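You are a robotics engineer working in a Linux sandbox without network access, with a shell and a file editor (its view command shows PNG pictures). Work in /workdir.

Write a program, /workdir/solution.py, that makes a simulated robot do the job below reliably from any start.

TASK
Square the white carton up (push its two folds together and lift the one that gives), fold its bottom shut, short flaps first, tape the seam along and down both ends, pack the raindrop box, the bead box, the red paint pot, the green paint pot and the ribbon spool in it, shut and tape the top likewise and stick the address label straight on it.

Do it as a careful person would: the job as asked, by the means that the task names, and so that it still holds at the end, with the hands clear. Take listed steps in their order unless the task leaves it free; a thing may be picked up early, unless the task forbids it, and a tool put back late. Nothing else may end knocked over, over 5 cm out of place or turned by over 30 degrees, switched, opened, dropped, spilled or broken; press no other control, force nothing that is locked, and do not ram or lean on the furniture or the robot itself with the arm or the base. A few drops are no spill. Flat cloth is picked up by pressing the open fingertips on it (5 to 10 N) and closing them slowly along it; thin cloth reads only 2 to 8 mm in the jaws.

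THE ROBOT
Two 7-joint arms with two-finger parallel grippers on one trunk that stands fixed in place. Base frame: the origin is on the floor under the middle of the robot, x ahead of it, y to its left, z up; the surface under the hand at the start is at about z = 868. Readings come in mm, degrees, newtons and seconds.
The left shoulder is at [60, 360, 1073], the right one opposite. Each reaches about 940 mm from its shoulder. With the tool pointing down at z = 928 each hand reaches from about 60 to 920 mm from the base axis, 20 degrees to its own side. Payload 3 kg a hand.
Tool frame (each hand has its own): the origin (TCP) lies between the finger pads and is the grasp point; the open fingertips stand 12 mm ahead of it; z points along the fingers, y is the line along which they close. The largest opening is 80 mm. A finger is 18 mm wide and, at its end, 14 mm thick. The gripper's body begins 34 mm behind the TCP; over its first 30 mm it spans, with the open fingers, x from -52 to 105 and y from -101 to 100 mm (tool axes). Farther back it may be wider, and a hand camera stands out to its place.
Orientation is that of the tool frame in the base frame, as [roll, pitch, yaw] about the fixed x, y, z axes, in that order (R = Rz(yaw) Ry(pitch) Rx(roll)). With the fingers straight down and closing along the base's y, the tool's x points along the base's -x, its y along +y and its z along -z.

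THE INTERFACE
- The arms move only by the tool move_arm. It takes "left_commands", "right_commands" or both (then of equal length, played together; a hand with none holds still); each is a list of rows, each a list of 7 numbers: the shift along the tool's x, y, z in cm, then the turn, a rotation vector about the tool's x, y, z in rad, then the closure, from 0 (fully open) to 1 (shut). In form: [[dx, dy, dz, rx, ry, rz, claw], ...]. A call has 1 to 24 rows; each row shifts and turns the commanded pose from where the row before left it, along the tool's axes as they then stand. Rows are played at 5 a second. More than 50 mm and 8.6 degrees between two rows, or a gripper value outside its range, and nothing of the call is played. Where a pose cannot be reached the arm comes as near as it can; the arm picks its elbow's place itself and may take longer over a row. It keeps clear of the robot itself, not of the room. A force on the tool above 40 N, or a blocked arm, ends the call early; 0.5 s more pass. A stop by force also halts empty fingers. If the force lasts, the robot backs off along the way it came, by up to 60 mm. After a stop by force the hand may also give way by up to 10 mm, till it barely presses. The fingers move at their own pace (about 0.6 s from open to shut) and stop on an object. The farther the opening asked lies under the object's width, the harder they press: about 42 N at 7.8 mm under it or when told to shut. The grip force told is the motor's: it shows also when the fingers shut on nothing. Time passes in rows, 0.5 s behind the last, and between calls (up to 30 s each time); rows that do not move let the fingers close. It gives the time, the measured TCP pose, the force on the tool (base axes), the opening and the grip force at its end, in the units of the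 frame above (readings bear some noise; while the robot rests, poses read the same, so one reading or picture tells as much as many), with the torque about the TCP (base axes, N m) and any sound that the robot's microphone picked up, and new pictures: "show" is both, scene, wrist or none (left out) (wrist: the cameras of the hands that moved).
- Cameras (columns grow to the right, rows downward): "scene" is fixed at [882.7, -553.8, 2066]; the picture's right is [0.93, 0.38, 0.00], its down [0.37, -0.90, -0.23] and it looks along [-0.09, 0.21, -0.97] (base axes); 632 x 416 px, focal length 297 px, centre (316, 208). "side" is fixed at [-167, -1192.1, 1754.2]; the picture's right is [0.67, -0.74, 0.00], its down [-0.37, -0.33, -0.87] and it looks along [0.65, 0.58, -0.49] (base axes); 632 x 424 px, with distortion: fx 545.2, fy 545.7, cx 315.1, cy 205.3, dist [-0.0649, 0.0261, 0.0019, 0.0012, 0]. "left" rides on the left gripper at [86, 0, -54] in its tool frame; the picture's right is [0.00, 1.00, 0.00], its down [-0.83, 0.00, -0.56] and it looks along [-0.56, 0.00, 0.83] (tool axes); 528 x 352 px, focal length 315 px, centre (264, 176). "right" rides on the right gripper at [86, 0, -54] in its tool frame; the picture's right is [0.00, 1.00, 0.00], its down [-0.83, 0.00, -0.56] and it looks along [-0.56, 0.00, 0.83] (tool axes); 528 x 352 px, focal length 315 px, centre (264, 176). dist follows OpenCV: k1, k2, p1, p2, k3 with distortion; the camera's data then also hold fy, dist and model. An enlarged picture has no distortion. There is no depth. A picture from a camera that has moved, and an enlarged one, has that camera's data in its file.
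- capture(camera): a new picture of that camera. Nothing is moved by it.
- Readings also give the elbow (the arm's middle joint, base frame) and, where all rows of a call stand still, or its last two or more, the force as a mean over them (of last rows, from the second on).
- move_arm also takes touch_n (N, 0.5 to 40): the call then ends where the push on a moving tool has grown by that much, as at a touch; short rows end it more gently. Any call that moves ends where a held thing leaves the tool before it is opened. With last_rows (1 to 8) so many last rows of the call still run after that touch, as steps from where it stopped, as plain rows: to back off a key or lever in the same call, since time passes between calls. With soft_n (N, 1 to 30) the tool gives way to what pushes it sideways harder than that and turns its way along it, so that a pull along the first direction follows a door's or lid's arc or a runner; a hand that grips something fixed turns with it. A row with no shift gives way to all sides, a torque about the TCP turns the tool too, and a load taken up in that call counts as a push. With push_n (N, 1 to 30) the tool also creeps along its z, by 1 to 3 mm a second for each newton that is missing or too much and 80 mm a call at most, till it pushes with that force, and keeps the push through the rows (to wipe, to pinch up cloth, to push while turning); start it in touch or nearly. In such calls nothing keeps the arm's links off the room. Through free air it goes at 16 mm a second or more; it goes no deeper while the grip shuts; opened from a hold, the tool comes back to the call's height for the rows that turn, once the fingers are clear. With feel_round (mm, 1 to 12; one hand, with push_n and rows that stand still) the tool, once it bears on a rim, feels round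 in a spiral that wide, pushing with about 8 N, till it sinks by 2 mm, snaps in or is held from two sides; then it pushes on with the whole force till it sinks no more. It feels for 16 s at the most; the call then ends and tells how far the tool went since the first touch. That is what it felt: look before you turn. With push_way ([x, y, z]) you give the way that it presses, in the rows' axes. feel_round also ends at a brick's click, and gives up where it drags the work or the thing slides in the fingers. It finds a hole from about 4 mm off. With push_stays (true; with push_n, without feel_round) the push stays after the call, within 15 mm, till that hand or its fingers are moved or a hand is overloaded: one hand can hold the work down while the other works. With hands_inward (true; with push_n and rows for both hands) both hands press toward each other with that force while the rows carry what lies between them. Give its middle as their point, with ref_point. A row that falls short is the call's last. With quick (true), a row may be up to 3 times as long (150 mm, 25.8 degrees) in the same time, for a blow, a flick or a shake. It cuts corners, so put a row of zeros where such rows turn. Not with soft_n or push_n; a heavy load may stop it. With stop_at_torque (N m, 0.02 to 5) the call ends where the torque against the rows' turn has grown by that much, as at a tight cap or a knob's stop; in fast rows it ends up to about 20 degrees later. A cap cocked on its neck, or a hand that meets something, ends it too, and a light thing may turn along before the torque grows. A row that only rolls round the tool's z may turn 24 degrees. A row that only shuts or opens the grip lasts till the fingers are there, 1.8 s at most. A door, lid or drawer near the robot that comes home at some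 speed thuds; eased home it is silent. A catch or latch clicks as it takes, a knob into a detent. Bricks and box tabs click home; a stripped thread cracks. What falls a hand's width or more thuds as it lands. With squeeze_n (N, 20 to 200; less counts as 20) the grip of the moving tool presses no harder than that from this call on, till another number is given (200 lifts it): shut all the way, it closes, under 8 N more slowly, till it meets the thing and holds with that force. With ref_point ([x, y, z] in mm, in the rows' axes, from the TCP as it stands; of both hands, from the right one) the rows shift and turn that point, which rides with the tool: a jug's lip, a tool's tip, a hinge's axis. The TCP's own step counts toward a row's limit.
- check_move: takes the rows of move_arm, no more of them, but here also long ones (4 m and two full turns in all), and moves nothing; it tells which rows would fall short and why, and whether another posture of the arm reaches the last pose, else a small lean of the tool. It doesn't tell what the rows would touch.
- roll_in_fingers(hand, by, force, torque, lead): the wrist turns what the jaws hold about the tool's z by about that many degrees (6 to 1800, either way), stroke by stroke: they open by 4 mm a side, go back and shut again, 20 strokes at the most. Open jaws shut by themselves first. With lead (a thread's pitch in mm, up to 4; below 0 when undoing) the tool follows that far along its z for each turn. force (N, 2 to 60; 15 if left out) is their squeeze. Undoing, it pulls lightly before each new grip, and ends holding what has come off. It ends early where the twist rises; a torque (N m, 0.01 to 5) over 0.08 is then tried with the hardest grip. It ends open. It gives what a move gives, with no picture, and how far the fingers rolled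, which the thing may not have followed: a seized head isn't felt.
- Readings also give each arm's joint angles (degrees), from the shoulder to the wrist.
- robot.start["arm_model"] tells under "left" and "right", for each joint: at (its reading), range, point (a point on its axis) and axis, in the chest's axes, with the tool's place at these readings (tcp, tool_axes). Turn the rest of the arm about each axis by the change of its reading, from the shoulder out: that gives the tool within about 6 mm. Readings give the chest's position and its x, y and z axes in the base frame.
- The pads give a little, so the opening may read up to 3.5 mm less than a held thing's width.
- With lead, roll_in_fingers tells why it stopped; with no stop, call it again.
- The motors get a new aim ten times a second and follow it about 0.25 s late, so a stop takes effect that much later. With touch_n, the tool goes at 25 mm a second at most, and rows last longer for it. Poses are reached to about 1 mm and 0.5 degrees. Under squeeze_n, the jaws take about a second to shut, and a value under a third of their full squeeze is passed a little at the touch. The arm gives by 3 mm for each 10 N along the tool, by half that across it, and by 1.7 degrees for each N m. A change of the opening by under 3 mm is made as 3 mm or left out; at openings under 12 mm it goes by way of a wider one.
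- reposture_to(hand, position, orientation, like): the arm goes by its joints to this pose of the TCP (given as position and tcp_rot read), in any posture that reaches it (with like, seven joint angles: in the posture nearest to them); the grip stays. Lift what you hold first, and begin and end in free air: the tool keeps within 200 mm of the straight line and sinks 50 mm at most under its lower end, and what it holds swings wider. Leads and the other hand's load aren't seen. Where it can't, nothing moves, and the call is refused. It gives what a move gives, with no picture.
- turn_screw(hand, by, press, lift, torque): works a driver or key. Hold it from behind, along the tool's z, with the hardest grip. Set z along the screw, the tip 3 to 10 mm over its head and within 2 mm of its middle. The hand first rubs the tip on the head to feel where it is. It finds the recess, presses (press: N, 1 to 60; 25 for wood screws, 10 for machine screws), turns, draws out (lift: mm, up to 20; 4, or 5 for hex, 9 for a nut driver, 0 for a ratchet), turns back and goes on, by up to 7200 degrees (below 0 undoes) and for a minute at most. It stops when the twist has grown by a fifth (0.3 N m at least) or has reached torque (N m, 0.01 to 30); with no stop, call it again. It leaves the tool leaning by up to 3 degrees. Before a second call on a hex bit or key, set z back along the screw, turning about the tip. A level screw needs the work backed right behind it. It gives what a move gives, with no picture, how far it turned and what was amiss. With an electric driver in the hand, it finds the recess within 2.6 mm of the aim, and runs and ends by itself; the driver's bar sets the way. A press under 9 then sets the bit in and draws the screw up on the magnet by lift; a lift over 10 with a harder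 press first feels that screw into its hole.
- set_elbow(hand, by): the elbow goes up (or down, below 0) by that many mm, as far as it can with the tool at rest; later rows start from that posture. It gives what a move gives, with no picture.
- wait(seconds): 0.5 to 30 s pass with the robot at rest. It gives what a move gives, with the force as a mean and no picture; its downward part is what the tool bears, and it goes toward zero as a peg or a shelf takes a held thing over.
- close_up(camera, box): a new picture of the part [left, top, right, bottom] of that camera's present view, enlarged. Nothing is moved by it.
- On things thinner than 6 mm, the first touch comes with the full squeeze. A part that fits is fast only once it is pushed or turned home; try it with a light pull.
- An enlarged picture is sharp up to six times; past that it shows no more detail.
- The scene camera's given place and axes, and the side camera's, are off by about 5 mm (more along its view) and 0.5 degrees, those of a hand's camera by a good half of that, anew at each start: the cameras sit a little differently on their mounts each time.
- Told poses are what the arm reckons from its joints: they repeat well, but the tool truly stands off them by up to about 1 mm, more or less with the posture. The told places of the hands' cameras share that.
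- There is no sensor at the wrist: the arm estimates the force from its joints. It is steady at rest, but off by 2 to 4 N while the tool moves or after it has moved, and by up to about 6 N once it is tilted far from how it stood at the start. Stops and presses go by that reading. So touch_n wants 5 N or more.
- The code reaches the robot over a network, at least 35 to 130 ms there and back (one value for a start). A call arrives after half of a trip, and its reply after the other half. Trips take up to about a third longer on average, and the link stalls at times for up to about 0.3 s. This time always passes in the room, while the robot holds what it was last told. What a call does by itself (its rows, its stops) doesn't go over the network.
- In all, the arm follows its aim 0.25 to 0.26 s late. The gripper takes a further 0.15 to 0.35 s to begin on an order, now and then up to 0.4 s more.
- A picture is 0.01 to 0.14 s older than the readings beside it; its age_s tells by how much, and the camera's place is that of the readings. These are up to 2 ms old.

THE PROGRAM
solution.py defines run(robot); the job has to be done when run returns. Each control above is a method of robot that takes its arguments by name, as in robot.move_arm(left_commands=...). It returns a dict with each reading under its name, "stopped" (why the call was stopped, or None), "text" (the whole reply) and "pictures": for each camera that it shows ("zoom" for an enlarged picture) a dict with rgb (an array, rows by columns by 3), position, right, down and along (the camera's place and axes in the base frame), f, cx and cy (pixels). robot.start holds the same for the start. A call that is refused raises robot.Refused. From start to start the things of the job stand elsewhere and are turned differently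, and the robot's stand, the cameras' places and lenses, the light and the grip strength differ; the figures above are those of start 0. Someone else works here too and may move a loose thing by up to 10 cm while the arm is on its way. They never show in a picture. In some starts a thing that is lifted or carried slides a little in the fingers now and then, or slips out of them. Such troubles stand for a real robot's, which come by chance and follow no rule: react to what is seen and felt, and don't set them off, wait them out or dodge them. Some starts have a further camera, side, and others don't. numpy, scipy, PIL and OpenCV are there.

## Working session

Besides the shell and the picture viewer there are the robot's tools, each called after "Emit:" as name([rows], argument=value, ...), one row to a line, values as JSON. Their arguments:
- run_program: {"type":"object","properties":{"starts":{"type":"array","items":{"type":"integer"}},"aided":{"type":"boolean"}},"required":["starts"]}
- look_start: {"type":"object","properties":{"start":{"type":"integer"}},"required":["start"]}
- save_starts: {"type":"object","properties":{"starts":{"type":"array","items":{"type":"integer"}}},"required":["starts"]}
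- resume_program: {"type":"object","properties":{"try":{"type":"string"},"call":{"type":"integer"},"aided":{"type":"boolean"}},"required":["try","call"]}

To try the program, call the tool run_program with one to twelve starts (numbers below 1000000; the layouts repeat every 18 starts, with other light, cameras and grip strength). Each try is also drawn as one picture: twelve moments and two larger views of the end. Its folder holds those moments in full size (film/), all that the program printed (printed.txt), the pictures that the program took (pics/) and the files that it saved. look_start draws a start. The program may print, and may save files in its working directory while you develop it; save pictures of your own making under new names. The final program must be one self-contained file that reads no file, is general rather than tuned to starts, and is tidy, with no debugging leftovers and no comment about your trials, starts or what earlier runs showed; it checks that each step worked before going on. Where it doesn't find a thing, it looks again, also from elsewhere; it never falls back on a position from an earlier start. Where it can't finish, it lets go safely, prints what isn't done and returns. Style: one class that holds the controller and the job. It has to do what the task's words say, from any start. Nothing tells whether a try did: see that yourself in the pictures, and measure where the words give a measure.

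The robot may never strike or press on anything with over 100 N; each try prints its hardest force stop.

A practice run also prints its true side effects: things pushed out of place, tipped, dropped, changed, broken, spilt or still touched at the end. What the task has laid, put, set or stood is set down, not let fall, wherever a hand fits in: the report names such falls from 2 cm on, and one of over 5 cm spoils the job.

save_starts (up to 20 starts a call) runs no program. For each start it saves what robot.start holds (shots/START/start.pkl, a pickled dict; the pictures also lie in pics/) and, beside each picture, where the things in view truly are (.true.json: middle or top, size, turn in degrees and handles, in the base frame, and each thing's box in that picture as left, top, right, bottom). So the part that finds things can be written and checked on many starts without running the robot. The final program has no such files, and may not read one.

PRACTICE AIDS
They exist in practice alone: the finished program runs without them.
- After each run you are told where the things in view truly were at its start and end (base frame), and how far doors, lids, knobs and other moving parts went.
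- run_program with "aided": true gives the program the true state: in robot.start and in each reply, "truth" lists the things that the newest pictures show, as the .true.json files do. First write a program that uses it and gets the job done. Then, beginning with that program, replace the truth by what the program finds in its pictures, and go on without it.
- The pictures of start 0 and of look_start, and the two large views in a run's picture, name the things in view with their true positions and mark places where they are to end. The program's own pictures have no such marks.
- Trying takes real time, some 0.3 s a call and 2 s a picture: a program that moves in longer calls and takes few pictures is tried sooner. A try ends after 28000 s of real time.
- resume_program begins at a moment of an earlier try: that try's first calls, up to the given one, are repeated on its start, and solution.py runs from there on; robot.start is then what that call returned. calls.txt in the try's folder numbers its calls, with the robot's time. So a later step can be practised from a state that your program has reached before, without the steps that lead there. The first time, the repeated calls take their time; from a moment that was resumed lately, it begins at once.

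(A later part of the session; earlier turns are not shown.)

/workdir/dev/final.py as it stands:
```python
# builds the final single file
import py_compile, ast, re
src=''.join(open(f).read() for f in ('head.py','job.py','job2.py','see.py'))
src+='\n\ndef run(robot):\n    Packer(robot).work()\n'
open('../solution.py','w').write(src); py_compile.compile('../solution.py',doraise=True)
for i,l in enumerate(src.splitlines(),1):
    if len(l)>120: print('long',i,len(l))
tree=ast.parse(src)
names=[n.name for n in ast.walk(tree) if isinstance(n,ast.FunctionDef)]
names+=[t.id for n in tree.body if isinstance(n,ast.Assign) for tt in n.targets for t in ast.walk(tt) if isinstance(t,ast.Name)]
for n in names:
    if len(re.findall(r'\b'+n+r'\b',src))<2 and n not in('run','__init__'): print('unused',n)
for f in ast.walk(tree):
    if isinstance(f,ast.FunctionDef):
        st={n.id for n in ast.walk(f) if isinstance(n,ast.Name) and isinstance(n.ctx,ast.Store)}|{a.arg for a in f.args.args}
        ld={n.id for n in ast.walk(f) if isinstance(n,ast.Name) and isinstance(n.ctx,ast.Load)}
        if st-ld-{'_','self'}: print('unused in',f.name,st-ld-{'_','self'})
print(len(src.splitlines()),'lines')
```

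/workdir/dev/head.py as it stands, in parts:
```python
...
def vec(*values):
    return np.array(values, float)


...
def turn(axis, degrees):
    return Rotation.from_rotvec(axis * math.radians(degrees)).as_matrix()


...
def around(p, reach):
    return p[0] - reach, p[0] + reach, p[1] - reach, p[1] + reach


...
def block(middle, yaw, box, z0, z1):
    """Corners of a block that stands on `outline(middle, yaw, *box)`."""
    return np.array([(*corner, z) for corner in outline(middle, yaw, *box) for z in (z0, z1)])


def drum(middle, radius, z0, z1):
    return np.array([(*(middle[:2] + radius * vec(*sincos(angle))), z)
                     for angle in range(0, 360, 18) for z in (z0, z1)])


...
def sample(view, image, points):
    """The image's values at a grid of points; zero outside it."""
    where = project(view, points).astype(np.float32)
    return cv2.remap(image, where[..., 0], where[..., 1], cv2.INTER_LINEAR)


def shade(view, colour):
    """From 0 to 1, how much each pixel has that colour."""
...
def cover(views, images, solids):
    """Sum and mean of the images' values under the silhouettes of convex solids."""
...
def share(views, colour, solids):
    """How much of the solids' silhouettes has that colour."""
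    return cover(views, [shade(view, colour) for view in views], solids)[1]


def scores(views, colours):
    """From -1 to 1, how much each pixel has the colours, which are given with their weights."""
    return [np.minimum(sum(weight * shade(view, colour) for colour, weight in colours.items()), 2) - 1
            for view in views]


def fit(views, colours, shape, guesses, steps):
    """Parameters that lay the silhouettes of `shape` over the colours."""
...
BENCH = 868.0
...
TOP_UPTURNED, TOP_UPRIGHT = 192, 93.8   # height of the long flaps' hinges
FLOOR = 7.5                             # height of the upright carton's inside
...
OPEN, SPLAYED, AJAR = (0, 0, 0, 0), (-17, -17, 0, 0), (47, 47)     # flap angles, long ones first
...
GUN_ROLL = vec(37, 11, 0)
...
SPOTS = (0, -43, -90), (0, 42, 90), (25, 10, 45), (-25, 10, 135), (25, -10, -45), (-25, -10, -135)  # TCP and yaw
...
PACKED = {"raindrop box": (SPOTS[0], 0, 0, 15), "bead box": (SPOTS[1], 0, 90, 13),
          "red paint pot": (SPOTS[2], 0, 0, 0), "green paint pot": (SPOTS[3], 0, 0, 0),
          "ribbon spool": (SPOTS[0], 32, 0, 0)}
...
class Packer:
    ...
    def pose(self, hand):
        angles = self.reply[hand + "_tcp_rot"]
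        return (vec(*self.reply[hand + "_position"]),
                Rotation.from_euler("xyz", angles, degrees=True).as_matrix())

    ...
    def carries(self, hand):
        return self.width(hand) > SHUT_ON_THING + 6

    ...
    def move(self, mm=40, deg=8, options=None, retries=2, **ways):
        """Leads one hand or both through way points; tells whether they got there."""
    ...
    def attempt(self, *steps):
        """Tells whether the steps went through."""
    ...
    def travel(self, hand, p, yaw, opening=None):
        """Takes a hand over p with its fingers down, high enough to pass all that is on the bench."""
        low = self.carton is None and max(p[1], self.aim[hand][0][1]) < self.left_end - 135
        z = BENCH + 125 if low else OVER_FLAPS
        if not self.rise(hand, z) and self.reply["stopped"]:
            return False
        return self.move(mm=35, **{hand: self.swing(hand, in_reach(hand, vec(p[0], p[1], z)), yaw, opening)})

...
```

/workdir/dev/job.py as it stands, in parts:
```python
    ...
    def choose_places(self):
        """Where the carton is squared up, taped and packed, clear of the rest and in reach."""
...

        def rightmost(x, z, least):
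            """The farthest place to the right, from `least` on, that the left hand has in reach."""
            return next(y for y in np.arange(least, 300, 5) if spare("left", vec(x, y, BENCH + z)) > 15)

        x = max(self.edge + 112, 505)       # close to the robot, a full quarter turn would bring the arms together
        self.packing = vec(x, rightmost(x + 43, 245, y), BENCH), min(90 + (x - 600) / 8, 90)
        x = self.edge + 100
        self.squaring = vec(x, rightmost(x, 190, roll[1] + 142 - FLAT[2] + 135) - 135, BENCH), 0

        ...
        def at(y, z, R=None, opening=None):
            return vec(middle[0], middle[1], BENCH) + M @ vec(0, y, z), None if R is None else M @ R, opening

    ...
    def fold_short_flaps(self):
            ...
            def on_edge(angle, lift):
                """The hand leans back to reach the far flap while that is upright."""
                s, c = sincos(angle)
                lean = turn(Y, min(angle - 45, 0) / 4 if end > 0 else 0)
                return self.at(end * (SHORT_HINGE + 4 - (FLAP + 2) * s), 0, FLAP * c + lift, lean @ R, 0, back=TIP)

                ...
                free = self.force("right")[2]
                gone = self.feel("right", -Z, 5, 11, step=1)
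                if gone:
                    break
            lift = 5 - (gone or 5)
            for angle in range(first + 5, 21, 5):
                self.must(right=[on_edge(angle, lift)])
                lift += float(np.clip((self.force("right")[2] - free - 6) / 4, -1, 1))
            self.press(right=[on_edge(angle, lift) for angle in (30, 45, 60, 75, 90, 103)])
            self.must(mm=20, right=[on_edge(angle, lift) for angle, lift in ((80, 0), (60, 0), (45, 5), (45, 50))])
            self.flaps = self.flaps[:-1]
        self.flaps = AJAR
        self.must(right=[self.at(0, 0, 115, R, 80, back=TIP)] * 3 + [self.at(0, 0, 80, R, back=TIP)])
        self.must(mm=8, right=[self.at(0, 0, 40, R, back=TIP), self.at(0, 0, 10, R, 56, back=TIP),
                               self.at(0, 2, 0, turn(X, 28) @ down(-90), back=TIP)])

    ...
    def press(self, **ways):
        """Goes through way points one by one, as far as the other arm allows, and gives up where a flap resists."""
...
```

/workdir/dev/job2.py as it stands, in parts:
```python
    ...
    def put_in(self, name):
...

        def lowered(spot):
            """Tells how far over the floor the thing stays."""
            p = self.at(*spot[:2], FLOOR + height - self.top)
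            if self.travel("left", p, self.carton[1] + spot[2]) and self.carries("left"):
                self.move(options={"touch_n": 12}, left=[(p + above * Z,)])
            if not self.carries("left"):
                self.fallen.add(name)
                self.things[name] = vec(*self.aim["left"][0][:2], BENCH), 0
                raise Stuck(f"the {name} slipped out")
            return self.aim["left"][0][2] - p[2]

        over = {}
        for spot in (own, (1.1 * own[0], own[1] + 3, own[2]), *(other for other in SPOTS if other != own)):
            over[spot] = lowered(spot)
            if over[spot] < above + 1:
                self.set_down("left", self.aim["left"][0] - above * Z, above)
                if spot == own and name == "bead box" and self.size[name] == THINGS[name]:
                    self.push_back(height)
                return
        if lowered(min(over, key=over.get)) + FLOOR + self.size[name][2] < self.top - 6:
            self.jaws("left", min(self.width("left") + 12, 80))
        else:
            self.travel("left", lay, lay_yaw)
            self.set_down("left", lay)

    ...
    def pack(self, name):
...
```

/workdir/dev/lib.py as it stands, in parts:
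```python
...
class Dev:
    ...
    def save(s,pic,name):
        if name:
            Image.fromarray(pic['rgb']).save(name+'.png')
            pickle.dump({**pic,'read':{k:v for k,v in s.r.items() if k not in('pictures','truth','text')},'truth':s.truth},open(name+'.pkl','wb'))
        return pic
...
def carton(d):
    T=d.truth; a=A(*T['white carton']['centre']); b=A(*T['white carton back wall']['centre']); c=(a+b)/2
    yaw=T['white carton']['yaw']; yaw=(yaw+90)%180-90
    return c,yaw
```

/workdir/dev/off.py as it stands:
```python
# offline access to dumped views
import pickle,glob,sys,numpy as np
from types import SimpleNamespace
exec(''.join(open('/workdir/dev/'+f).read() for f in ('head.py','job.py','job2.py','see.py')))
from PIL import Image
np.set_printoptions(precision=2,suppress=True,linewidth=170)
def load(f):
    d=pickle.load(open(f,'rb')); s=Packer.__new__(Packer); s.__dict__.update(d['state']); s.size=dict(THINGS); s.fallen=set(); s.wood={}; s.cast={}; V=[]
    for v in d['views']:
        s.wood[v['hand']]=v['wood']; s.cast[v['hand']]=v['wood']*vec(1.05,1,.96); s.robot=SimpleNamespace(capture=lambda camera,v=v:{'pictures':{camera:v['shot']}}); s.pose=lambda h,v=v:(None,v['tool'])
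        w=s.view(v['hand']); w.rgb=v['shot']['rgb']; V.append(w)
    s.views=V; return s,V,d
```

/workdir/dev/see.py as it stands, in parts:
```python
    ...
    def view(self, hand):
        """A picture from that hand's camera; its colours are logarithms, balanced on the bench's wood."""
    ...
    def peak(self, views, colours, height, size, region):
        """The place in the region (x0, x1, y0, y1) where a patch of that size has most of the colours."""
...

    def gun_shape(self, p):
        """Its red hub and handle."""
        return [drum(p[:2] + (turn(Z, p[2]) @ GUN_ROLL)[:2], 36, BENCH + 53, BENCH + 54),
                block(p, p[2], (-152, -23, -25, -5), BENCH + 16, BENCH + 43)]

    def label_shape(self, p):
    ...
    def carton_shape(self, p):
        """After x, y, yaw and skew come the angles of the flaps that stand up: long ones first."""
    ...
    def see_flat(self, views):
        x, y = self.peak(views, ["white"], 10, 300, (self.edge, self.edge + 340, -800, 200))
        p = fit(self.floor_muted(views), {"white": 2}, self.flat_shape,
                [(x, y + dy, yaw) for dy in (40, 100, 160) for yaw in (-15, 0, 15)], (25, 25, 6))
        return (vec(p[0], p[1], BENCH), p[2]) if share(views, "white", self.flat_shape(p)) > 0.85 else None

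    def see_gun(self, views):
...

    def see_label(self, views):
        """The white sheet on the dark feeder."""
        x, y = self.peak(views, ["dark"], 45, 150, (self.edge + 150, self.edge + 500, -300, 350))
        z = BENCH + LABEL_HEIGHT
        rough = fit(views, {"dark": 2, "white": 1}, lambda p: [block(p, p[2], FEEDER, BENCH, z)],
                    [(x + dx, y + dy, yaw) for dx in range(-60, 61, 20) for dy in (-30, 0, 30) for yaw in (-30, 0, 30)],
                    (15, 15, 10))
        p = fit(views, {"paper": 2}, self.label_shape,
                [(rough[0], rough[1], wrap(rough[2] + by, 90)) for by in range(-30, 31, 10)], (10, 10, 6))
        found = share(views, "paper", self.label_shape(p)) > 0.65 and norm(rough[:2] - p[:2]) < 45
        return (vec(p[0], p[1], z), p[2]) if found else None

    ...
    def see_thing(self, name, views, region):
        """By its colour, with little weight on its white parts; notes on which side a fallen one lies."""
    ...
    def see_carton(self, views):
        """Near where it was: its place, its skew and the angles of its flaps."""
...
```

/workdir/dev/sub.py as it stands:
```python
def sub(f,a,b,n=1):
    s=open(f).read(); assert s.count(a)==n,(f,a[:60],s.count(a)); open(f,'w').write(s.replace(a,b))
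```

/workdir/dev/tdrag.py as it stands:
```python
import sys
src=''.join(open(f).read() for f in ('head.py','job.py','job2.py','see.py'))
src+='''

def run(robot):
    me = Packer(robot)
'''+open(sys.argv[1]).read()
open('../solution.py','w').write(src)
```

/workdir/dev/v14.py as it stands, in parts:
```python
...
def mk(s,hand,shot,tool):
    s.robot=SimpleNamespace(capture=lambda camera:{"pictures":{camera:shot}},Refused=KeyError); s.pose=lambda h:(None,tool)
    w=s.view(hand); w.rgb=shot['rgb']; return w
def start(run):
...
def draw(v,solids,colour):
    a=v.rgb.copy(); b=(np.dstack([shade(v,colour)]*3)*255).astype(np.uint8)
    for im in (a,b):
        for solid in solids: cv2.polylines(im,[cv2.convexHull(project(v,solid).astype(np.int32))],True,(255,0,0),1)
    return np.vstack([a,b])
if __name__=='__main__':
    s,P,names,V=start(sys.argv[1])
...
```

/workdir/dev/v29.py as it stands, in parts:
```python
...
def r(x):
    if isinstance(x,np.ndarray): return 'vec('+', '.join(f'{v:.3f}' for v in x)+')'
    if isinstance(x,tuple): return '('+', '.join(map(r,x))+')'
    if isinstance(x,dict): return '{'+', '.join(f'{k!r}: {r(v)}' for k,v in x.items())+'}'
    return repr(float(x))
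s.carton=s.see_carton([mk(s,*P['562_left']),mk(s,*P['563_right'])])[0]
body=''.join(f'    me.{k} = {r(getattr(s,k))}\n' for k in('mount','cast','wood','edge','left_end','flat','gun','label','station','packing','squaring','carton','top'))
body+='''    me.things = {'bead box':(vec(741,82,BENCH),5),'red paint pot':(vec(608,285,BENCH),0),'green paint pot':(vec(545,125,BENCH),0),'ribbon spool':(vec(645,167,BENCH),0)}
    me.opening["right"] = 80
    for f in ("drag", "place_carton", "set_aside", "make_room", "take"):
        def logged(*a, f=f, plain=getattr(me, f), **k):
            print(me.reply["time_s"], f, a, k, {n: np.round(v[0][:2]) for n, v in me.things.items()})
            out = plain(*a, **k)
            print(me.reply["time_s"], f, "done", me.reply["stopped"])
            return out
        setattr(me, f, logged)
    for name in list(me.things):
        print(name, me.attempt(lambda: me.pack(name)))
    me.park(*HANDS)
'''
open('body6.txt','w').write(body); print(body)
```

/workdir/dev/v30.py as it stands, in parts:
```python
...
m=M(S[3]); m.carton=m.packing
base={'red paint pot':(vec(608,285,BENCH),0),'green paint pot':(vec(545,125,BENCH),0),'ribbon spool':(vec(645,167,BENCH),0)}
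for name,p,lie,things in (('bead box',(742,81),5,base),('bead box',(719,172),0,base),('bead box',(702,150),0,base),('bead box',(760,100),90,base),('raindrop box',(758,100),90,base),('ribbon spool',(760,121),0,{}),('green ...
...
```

```bash
cd /workdir/dev; cat > v33.py <<'E'
from v14 import *
np.set_printoptions(precision=1,suppress=True)
s,P,names,V=start('141_start14017')
s.flat, s.gun, s.label = s.see_flat(V), s.see_gun(V), s.see_label(V); s.choose_places()
print(s.packing,s.station,s.edge)
s.carton=s.packing; s.top=TOP_UPRIGHT; s.flaps=OPEN
for a,b in (('576_left','577_right'),('736_left','737_right')):
    print(s.see_carton([mk(s,*P[a]),mk(s,*P[b])]))
s.carton=s.see_carton([mk(s,*P['576_left']),mk(s,*P['577_right'])])[0]
ims=[]
for n in ('600_left','633_left','730_left'):
    v=mk(s,*P[n]); ims.append(draw(v,s.carton_shape((*s.carton[0][:2],s.carton[1],0,0,0,0,0)),'white')[:352])
Image.fromarray(np.hstack(ims)).save('/workdir/pics/s.png')
E
python3 v33.py; sed -n 1,84p see.py; sed -n 172,204p see.py
```

```text
(array([586., -85., 868.]), 88.25) (array([622., -85., 868.]), 10.0) 474.0
((array([584.8, -86.4, 868. ]), np.float64(87.89783143638533)), np.float64(0.7990290227712894), array([0., 0., 0., 0.]))
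((array([589.4, -88.5, 868. ]), np.float64(87.32605749457923)), np.float64(0.6822161953957626), array([0., 0., 0., 0.]))

    # ------------------------------------------------------------------ seeing

    def balance(self, hand, rgb):
        """The colour of the bench's wood in a picture.

        Each camera's cast is taken from its first picture, in which the bench lies ahead of the fingers."""
        if hand not in self.cast:
            band = rgb[FINGER_ROW - 80:FINGER_ROW].reshape(-1, 3)
            warmth = band[:, 0] / band[:, 2]
            self.cast[hand] = self.wood[hand] = np.median(band[warmth > np.median(warmth)], axis=0)
        red, green, blue = np.log(rgb / self.cast[hand]).transpose(2, 0, 1)
        wood = (abs(red - green) < 0.12) & (abs(red - blue) < 0.25)
        if wood.mean() > 0.12:
            self.wood[hand] = np.median(rgb[wood & (red >= np.median(red[wood]))], axis=0)
        return self.wood[hand]

    def view(self, hand):
        """A picture from that hand's camera; its colours are logarithms, balanced on the bench's wood."""
        shot = self.insist(self.robot.capture, camera=hand)["pictures"][hand]
        rgb = cv2.GaussianBlur(shot["rgb"].astype(np.float32), (0, 0), 0.8) + 4
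        wood = self.balance(hand, rgb)
        logs = np.log(rgb / wood * vec(1.26, 1, 0.66)).astype(np.float32)
        tool, free = self.pose(hand)[1], np.ones(rgb.shape[:2], np.float32)
        free[FINGER_ROW:] = 0
        return SimpleNamespace(
            hand=hand, tool=tool, eye=vec(*shot["position"]) + tool @ self.mount[hand],
            axes=np.array([shot["right"], shot["down"], shot["along"]]), focus=shot["f"],
            centre=vec(shot["cx"], shot["cy"]) - 0.5, free=free,
            red=logs[..., 0] - logs[..., 1], blue=logs[..., 2] - logs[..., 1],
            light=np.log(rgb.max(axis=2) / wood[0]).astype(np.float32))

    def mount_offset(self, hand, views):
        """How far the camera sits from where it is taken to be, by the open fingers' black pads."""
        view = views[-1]
        dark = np.max([each.light for each in views], axis=0) < -1
        dark[:FINGER_ROW - 10] = False
        labels, count = ndimage.label(ndimage.binary_opening(dark, np.ones((5, 5))))
        pads = sorted((np.argwhere(labels == k + 1) for k in range(count)), key=len)[-2:]
        if len(pads) < 2:
            return np.zeros(3)
        first, second = sorted(pads, key=lambda pad: pad[0, 1])
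        a, b = first[:, 1].max() + 0.5, second[:, 1].min() - 0.5
        pixel = vec((a + b) / 2, (first[0, 0] + second[0, 0]) / 2 - 0.5)
        seen = vec(*(pixel - view.centre), view.focus) * 2 * PAD_CORNER[1] / max(b - a, 1)
        offset = PAD_CORNER * vec(1, 0, 1) - view.tool.T @ view.axes.T @ seen - CAMERA
        return offset - self.mount[hand] if norm(offset) < 25 else np.zeros(3)

    def peak(self, views, colours, height, size, region):
        """The place in the region (x0, x1, y0, y1) where a patch of that size has most of the colours."""
        xs, ys = np.arange(region[0], region[1], 3.0), np.arange(region[2], region[3], 3.0)
        grid = np.stack(np.meshgrid(xs, ys, [BENCH + height], indexing="ij"), axis=-1)[:, :, 0]
        seen = sum(sample(view, view.free, grid) for view in views)
        plan = 1
        for rank, colour in enumerate(colours):
            amount = sum(sample(view, shade(view, colour), grid) for view in views) / np.maximum(seen, 1)
            amount = cv2.GaussianBlur(amount, (0, 0), size / 9, borderType=cv2.BORDER_CONSTANT)
            plan = plan * (np.minimum(amount, 0.25) + 0.05 if rank else amount)
        return grid[np.unravel_index(plan.argmax(), plan.shape)][:2]

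    def see_edge(self, views):
        """x of the bench's front edge; its face reaches 30 mm down."""
        xs = np.arange(300.0, 700, 2)
        grid = np.stack(np.meshgrid(xs, np.arange(-600.0, 300, 6), [BENCH - 30], indexing="ij"), axis=-1)[:, :, 0]
        seen = sum(sample(view, view.free, grid) for view in views).sum(axis=1)
        top = sum(sample(view, np.maximum(shade(view, "wood"), shade(view, "paper")), grid) for view in views)
        return float(xs[np.cumsum((top.sum(axis=1) - 0.6 * seen)[::-1])[::-1].argmax()])

    def see_left_end(self, views):
        ys = np.arange(0.0, 560, 3)
        grid = np.stack(np.meshgrid(np.arange(180.0, 430, 6) + self.edge, ys, [BENCH]), axis=-1)[:, :, 0]
        brown = sum(sample(view, shade(view, "brown") - 0.45 * view.free, grid) for view in views)
        return float(ys[np.cumsum(brown.sum(axis=1)[::-1])[::-1].argmax()])

    def floor_muted(self, views):
        """The views with half weight on the floor in front of the bench, which may look as white as card."""
        muted = []
        for view in views:
            a, b, c = view.axes @ np.cross(vec(self.edge, 0, BENCH) - view.eye, Y)
            rows, columns = np.indices(view.free.shape)
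            floor = a * (columns - view.centre[0]) + b * (rows - view.centre[1]) + c * view.focus < 0
            muted.append(SimpleNamespace(**{**vars(view), "free": np.where(floor, view.free / 2, view.free)}))
        return muted


    def near_carton(self):
        """Guesses at its x, y and yaw."""
        (x, y, _), yaw = self.carton
        return [(x + dx, y + dy, yaw + by) for dx in range(-80, 81, 40) for dy in range(-80, 81, 40)
                for by in (-15, 0, 15)]

    def see_carton(self, views):
        """Near where it was: its place, its skew and the angles of its flaps."""
        muted, guesses = self.floor_muted(views), [(*guess, 0) for guess in self.near_carton()]
        p = fit(muted, {"white": 2}, lambda p: self.carton_shape([*p, *self.flaps]), guesses, (15, 15, 6, 6))
        p = vec(*p, *self.flaps)
        if self.flaps == AJAR:
            guesses = [(*p[:4], *pair) for pair in itertools.product((-15, 47, 88), repeat=2)]
            p = fit(muted, {"white": 2}, self.carton_shape, guesses, (4, 4, 2, 2, 6, 6))
        self.views = views
        found = share(views, "white", self.carton_shape(p)) > 0.7 and abs(p[3]) < 45
        return ((vec(p[0], p[1], BENCH), p[2]), p[3], p[4:]) if found else None

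    def see_tipped(self, views):
        """The open carton's place, and by how many degrees it is tipped away from the robot: its tape tells."""
        def solid(half, height, p):
            return [block(p, p[2], (-half, half, -HALF_WIDE, HALF_WIDE), BENCH, BENCH + height)]

        muted, fits = self.floor_muted(views), []
        for size in ((HALF_LONG, TOP_UPTURNED), (TOP_UPTURNED / 2, 2 * HALF_LONG)):
            p = fit(muted, {"white": 2}, functools.partial(solid, *size), self.near_carton(), (15, 15, 6))
            fits.append((cover(muted, scores(muted, {"white": 2}), solid(*size, p))[0], size, tuple(p)))
        _, (half, height), p = max(fits)
        near, far = (share(views, "tape", [block(p, p[2], (end * (half - 40), end * (half - 12), -10, 10),
                                                 BENCH + height, BENCH + height)]) > 0.5 for end in (-1, 1))
        lying = height > TOP_UPTURNED
        if share(views, "white", solid(half, height, p)) < 0.7 or lying == (near == far):
```

View /workdir/pics/s.png

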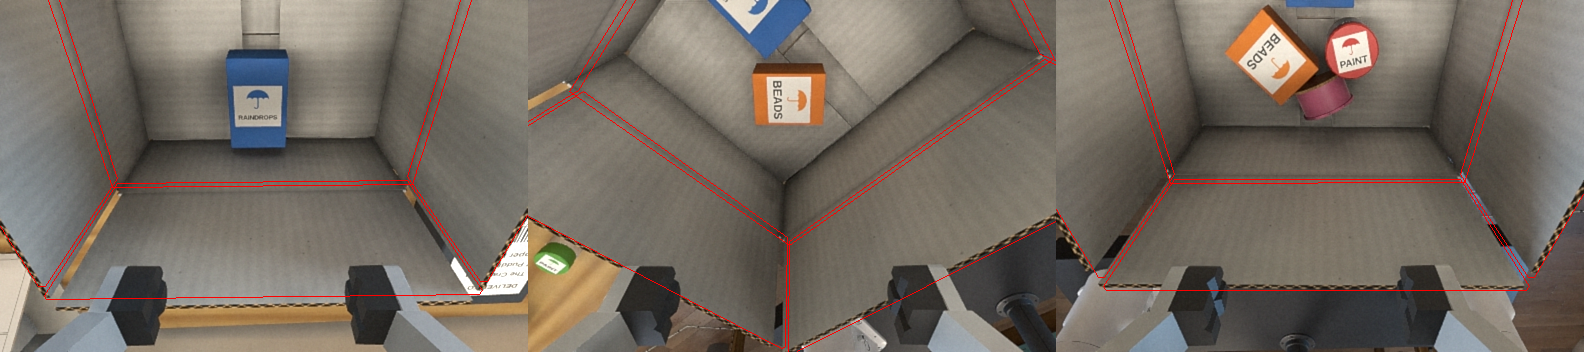

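```bash
cd /workdir; ls runs/141_start14009/film; python3 - <<'E'
from PIL import Image
import glob
r='runs/141_start14009/'
fs=sorted(glob.glob(r+'film/*'))
ims=[Image.open(r+'pics/'+n+'.png').convert('RGB') for n in ('852_left','853_right','860_right','862_right','864_right','866_right')]
W=Image.new('RGB',(528*3,352*2))
for i,m in enumerate(ims): W.paste(m,(528*(i%3),352*(i//3)))
W.save('pics/s.png')
E
```

```text
00_0s.png
01_42s.png
02_92s.png
03_133s.png
04_213s.png
05_304s.png
06_472s.png
07_645s.png
08_801s.png
09_937s.png
10_1154s.png
11_1279s.png
```

View /workdir/pics/s.png

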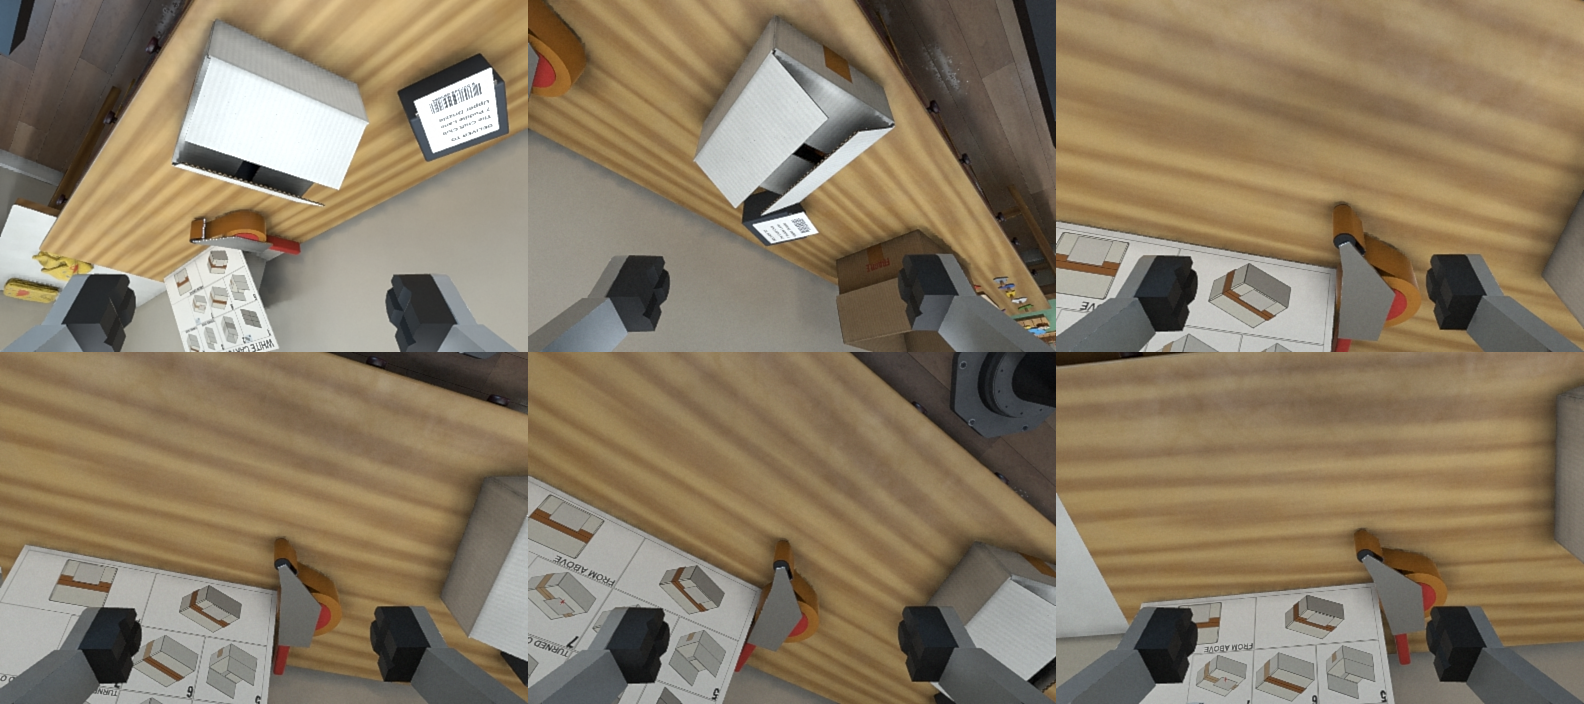

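```bash
cd /workdir/dev; cat > e40.py <<'E'
from sub import sub
sub('job2.py','''        def lowered(spot):
            """Tells how far over the floor the thing stays."""
            p = self.at(*spot[:2], FLOOR + height - self.top)
            if self.travel("left", p, self.carton[1] + spot[2]) and self.carries("left"):
                self.move(options={"touch_n": 12}, left=[(p + above * Z,)])
''','''        def lowered(spot, inward):
            """Tells how far over the floor the thing stays; the hand enters nearer the middle by that part."""
            p = self.at(*spot[:2], FLOOR + height - self.top)
            entry = self.at(*(1 - inward) * vec(*spot[:2]), 8)
            if self.travel("left", entry, self.carton[1] + spot[2]) and self.carries("left"):
                self.move(options={"touch_n": 12}, left=[(entry,), (p + above * Z,)])
''')
sub('job2.py','''        for spot in (own, (1.1 * own[0], own[1] + 3, own[2]), *(other for other in SPOTS if other != own)):
            over[spot] = lowered(spot)
''','''        for spot in (own, own, (1.1 * own[0], own[1] + 3, own[2]), *(other for other in SPOTS if other != own)):
            over[spot] = lowered(spot, 0.25 if over else 0)
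''')
sub('job2.py','''lowered(min(over, key=over.get)) + FLOOR''','''lowered(min(over, key=over.get), 0.25) + FLOOR''')
sub('job.py','''            self.press(right=[on_edge(angle, lift) for angle in (30, 45, 60, 75, 90, 103)])
''','''            self.press(right=[on_edge(angle, lift) for angle in (30, 45, 60, 75, 84)])
            with contextlib.suppress(Stuck):    # what is packed may keep it from going beyond level
                self.press(right=[on_edge(angle, lift) for angle in (90, 94, 98, 103)])
''')
E
python3 e40.py; cat > v34.py <<'E'
from v14 import *
def r(x):
    if isinstance(x,np.ndarray): return 'vec('+', '.join(f'{v:.3f}' for v in x)+')'
    if isinstance(x,tuple): return '('+', '.join(map(r,x))+')'
    if isinstance(x,dict): return '{'+', '.join(f'{k!r}: {r(v)}' for k,v in x.items())+'}'
    return repr(float(x))
def state(s): return ''.join(f'    me.{k} = {r(getattr(s,k))}\n' for k in('mount','cast','wood','edge','left_end','flat','gun','label','station','packing','squaring','carton','top'))
if __name__=='__main__':
    s,P,names,V=start('141_start14017')
    s.flat, s.gun, s.label = s.see_flat(V), s.see_gun(V), s.see_label(V); s.choose_places()
    s.carton=s.packing; s.top=TOP_UPRIGHT; s.flaps=OPEN
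    s.carton=s.see_carton([mk(s,*P['576_left']),mk(s,*P['577_right'])])[0]
    T={}
    for name,n in (('bead box','604_left'),('red paint pot','637_left'),('green paint pot','671_left'),('ribbon spool','709_left')):
        v=mk(s,*P[n]); T[name]=s.see_thing(name,[v],around(v.eye,200))
    body=state(s)+f'    me.things = {r(T)}\n'+'''    me.opening["right"] = 80
    np.set_printoptions(precision=0, suppress=True)
    plain = me.move
    def logged(*a, **k):
        out = plain(*a, **k)
        if not out: print(me.reply["time_s"], "move", me.reply["stopped"], me.pose("left")[0], me.pose("right")[0])
        return out
    me.move = logged
    PACKED["green paint pot"] = (SPOTS[0], 32, 0, 0)
    PACKED["ribbon spool"] = (SPOTS[3], 0, 0, 0)
    for name in list(me.things):
        print(name, me.attempt(lambda: me.pack(name)), me.reply["time_s"])
    print(me.attempt(me.fold_shut), me.reply["time_s"])
    print(me.attempt(me.tape), me.reply["time_s"])
'''
    open('body10.txt','w').write(body); print(body)
E
python3 v34.py | head -16; python3 tdrag.py body10.txt; sed -n 544,548p ../runs/141_start14017/calls.txt
```

```text
    me.mount = {'left': vec(-0.304, 2.643, -1.370), 'right': vec(0.195, 0.974, 2.038)}
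    me.cast = {'left': vec(168.656, 129.228, 80.511), 'right': vec(151.828, 111.768, 70.983)}
    me.wood = {'left': vec(160.268, 126.253, 80.123), 'right': vec(171.149, 132.001, 83.852)}
    me.edge = 474.0
    me.left_end = 465.0
    me.flat = (vec(660.700, -83.086, 868.000), 0.9574758372867088)
    me.gun = (vec(675.820, -519.662, 897.000), 10.135327477883045)
    me.label = (vec(810.273, 145.846, 943.000), 0.035364458713962016)
    me.station = (vec(622.000, -85.000, 868.000), 10.0)
    me.packing = (vec(586.000, -85.000, 868.000), 88.25)
    me.squaring = (vec(574.000, -45.323, 868.000), 0.0)
    me.carton = (vec(584.842, -86.360, 868.000), 87.89783143638533)
    me.top = 93.8
    me.things = {'bead box': (vec(652.753, 228.849, 868.000), -13.536679246753474), 'red paint pot': (vec(729.855, 313.566, 868.000), 0.0), 'green paint pot': (vec(639.629, 293.112, 868.000), 0.0), 'ribbon spool': (vec(529.325, 322.782, 868.000), 0.0)}
    me.opening["right"] = 80
    np.set_printoptions(precision=0, suppress=True)
544 779.1 s move_arm
545 781.5 s move_arm
546 783.2 s move_arm
547 783.3 s capture
548 786.8 s move_arm
```

Emit:
resume_program(try="141_start14017", call=546)

```text
start 14017: the program ran to its end; ended at 1293 s after 326 calls; force stops 0; side effects: none; picture: runs/142_start14017/film.png
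truly, at the start (base frame, mm): white carton middle [660.0, -80.0, 870.0], turned -90.0 degrees; raindrop box middle [681.0, 88.0, 884.0], turned 57.0 degrees; white carton inside top [620.0, -80.0, 971.0], turned -90.0 degrees; bead box middle [653.0, 230.0, 885.0], turned -104.0 degrees; red paint pot middle [560.0, 86.0, 890.0], turned 61.0 degrees; green paint pot middle [641.0, 294.0, 890.0], turned 172.0 degrees; ribbon spool middle [526.0, 324.0, 881.0], turned 68.0 degrees; address label middle [808.0, 150.0, 943.0], turned -90.0 degrees; white carton back bottom flap middle [564.0, -280.0, 881.0], turned to 0.0 degrees (shut 90.0, open 0.0); white carton right bottom flap middle [568.0, -295.0, 873.0], turned to -0.0 degrees (shut 90.0, open 0.0); white carton back wall middle [660.0, -280.0, 881.0], turned to 178.0 degrees (shut 90.0, open 0.0); white carton front bottom flap middle [564.0, -80.0, 870.0], turned to 0.0 degrees (shut 90.0, open 0.0); white carton left bottom flap middle [568.0, -65.0, 877.0], turned to 0.0 degrees (shut 90.0, open 0.0); white carton right wall middle [660.0, -295.0, 873.0], turned to 2.0 degrees (shut 90.0, open 0.0); white carton left wall middle [660.0, -65.0, 877.0], turned to 2.0 degrees (shut 90.0, open 0.0); white carton back top flap middle [756.0, -280.0, 881.0], turned to 0.0 degrees (shut 90.0, open 0.0)
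truly, at the end (base frame, mm): white carton middle [606.0, 15.0, 915.0], turned 11.0 degrees; raindrop box middle [633.0, -136.0, 891.0], turned 11.0 degrees; white carton inside top [626.0, -85.0, 876.0], turned 11.0 degrees; bead box middle [609.0, -10.0, 893.0], turned 101.0 degrees; red paint pot middle [646.0, -66.0, 898.0], turned 117.0 degrees; green paint pot middle [632.0, -125.0, 930.0], turned 93.0 degrees; ribbon spool middle [599.0, -77.0, 888.0], turned -144.0 degrees; address label middle [808.0, 150.0, 943.0], turned -90.0 degrees
truly, parts that move: white carton back bottom flap turns from 90 (shut) to 0 (open) degrees: 0 at the start, -24.1 to 90.2 on the way, 90 at the end; white carton right bottom flap turns from 90 (shut) to 0 (open) degrees: -0 at the start, -0 to 107.2 on the way, 89.8 at the end; white carton back wall turns from 90 (shut) to 0 (open) degrees: 178 at the start, 75.4 to 178 on the way, 90 at the end; white carton front bottom flap turns from 90 (shut) to 0 (open) degrees: 0 at the start, -24.3 to 90.2 on the way, 90 at the end; white carton left bottom flap turns from 90 (shut) to 0 (open) degrees: 0 at the start, 0 to 106.9 on the way, 89.8 at the end; white carton right wall turns from 90 (shut) to 0 (open) degrees: 2 at the start, 2 to 104.6 on the way, 90 at the end; white carton left wall turns from 90 (shut) to 0 (open) degrees: 2 at the start, 2 to 104.6 on the way, 90 at the end; white carton back top flap turns from 90 (shut) to 0 (open) degrees: 0 at the start, -17 to 90.2 on the way, 89.9 at the end
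805.0 move stopped in row 4 (left hand): the force on the tool changed by as much as was asked; the commanded pose now lies on the row's line, as far along as the tool got [ 542.  -86. 1016.] [ 382. -480. 1229.]
bead box True 831.9
red paint pot True 874.1
green paint pot True 913.5
ribbon spool True 950.3
True 1122.9
True 1293.4
```

```bash
cd /workdir/dev; mkdir -p bak/s142; cp head.py job.py job2.py see.py bak/s142/; python3 final.py; cp ../solution.py bak/solution_142.py
cat > e41.py <<'E'
from sub import sub
sub('see.py','''    def gun_shape(self, p):
        """Its red hub and handle."""
        return [drum(p[:2] + (turn(Z, p[2]) @ GUN_ROLL)[:2], 36, BENCH + 53, BENCH + 54),
                block(p, p[2], (-152, -23, -25, -5), BENCH + 16, BENCH + 43)]
''','''    def gun_shape(self, p, upturned=False):
        """Its red hub and handle, of which the side plate hides a part when it lies upturned."""
        if upturned:
            return [block(p, p[2], (14, 60, -41, -21), BENCH + 51, BENCH + 52),
                    block(p, p[2], (-152, -42, 5, 25), BENCH + 13, BENCH + 40)]
        return [drum(p[:2] + (turn(Z, p[2]) @ GUN_ROLL)[:2], 36, BENCH + 53, BENCH + 54),
                block(p, p[2], (-152, -23, -25, -5), BENCH + 16, BENCH + 43)]
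''')
sub('see.py','''    def see_label(self, views):''','''    def see_fallen_gun(self, views):
        """Turned any way and on either side: its place, and whether it is upturned."""
        red = self.peak(views, ["red"], 45, 50, (self.edge, self.edge + 570, -950, self.carton[0][1] - 130))
        fits = []
        for upturned in (False, True):
            shape = functools.partial(self.gun_shape, upturned=upturned)
            guesses = [(*(red - (turn(Z, yaw) @ part * 1)[:2]), yaw) for yaw in range(-180, 180, 5)
                       for part in vec((37, -20, 0), (-60, 15, 0), (-95, 15, 0), (-130, 15, 0))
                       * (1, 1 if upturned else -1, 1)]
            p = fit(views, {"red": 2}, shape, guesses, (8, 8, 3))
            fits.append((*cover(views, scores(views, {"red": 2}), shape(p)), tuple(p), upturned))
        _, mean, p, upturned = max(fits)
        return ((vec(p[0], p[1], BENCH + 29), p[2]), upturned) if mean > 0.2 else None

    def see_label(self, views):''')
sub('see.py','(turn(Z, yaw) @ part * 1)','(turn(Z, yaw) @ part)')
E
python3 e41.py; cat > v35.py <<'E'
from v14 import *
import time
np.set_printoptions(precision=1,suppress=True)
s,P,names,V=start('141_start14009')
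s.flat, s.gun, s.label = s.see_flat(V), s.see_gun(V), s.see_label(V); s.choose_places()
s.carton=s.station; s.top=TOP_UPRIGHT
print(s.edge,s.gun,s.station)
ims=[]
for ns in (('852_left',),('862_right','864_right','866_right'),('812_right',)):
    W=[mk(s,*P[n]) for n in ns]
    if len(ns)>1:
        for v in W: v.free[:]=1
        import off; off.FINGER_ROW=352; Packer.view.__globals__['FINGER_ROW']=352
    t=time.time(); f=s.see_fallen_gun(W); print(ns,f,time.time()-t)
    if f:
        sh=s.gun_shape((*f[0][0][:2],f[0][1]),f[1]); print(share(W,'red',sh))
        ims+= [draw(v,sh,'red') for v in W[:2]]
    Packer.view.__globals__['FINGER_ROW']=254
Image.fromarray(np.hstack(ims)).save('/workdir/pics/s.png')
E
python3 v35.py
```

```text
1821 lines
370.0 (array([ 565.6, -634.2,  897. ]), np.float64(14.056430604355914)) (array([ 546., -200.,  868.]), 13.0)
('852_left',) ((array([ 873.6, -485.7,  897. ]), np.float64(135.6702265772865)), False) 0.24243950843811035
0.8026751695082129
('862_right', '864_right', '866_right') None 0.47280073165893555
('812_right',) ((array([ 568.2, -633.8,  897. ]), np.float64(14.994872178400815)), False) 0.26923346519470215
0.8761804137720547
```

View /workdir/pics/s.png

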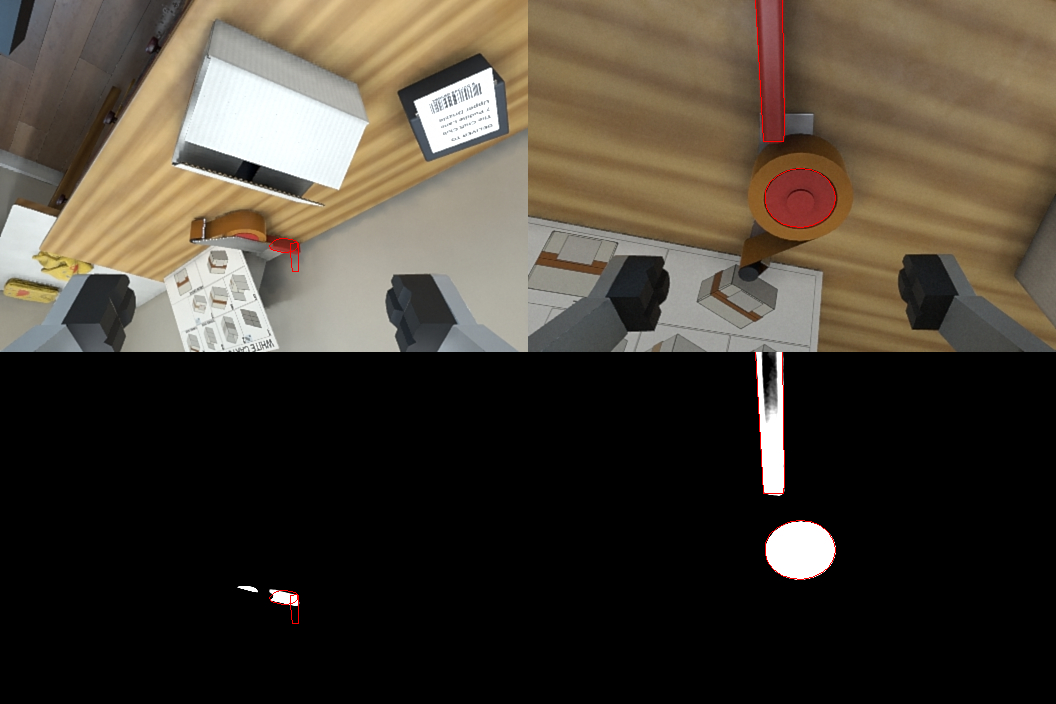

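```bash
cd /workdir/dev; cat > v36.py <<'E'
from v14 import *
s,P,names,V=start('141_start14009')
xs,ys=np.arange(600,960,0.75),np.arange(-660,-420,0.75)
ims=[]
for n,h in (('862_right',55),('866_right',55),('862_right',40),('866_right',40)):
    v=mk(s,*P[n]); v.free[:]=1
    grid=np.stack(np.meshgrid(xs,ys,[BENCH+h],indexing='ij'),axis=-1)[:,:,0]
    a=sample(v,v.rgb,grid).copy()
    if h==40: a[sample(v,shade(v,'red'),grid)>0.5]=(255,0,255)
    for x in range(600,960,40): cv2.line(a,(0,int((x-600)/.75)),(8,int((x-600)/.75)),(255,255,0)); cv2.putText(a,str(x),(10,int((x-600)/.75)+4),0,0.35,(255,255,0))
    for y in range(-660,-420,40): cv2.line(a,(int((y+660)/.75),470),(int((y+660)/.75),480),(255,255,0)); cv2.putText(a,str(y),(int((y+660)/.75)-14,466),0,0.35,(255,255,0))
    ims.append(a)
Image.fromarray(np.hstack(ims)).resize((1920,720),Image.LANCZOS).save('/workdir/pics/s.png')
E
python3 v36.py
```

```text
(no output)
```

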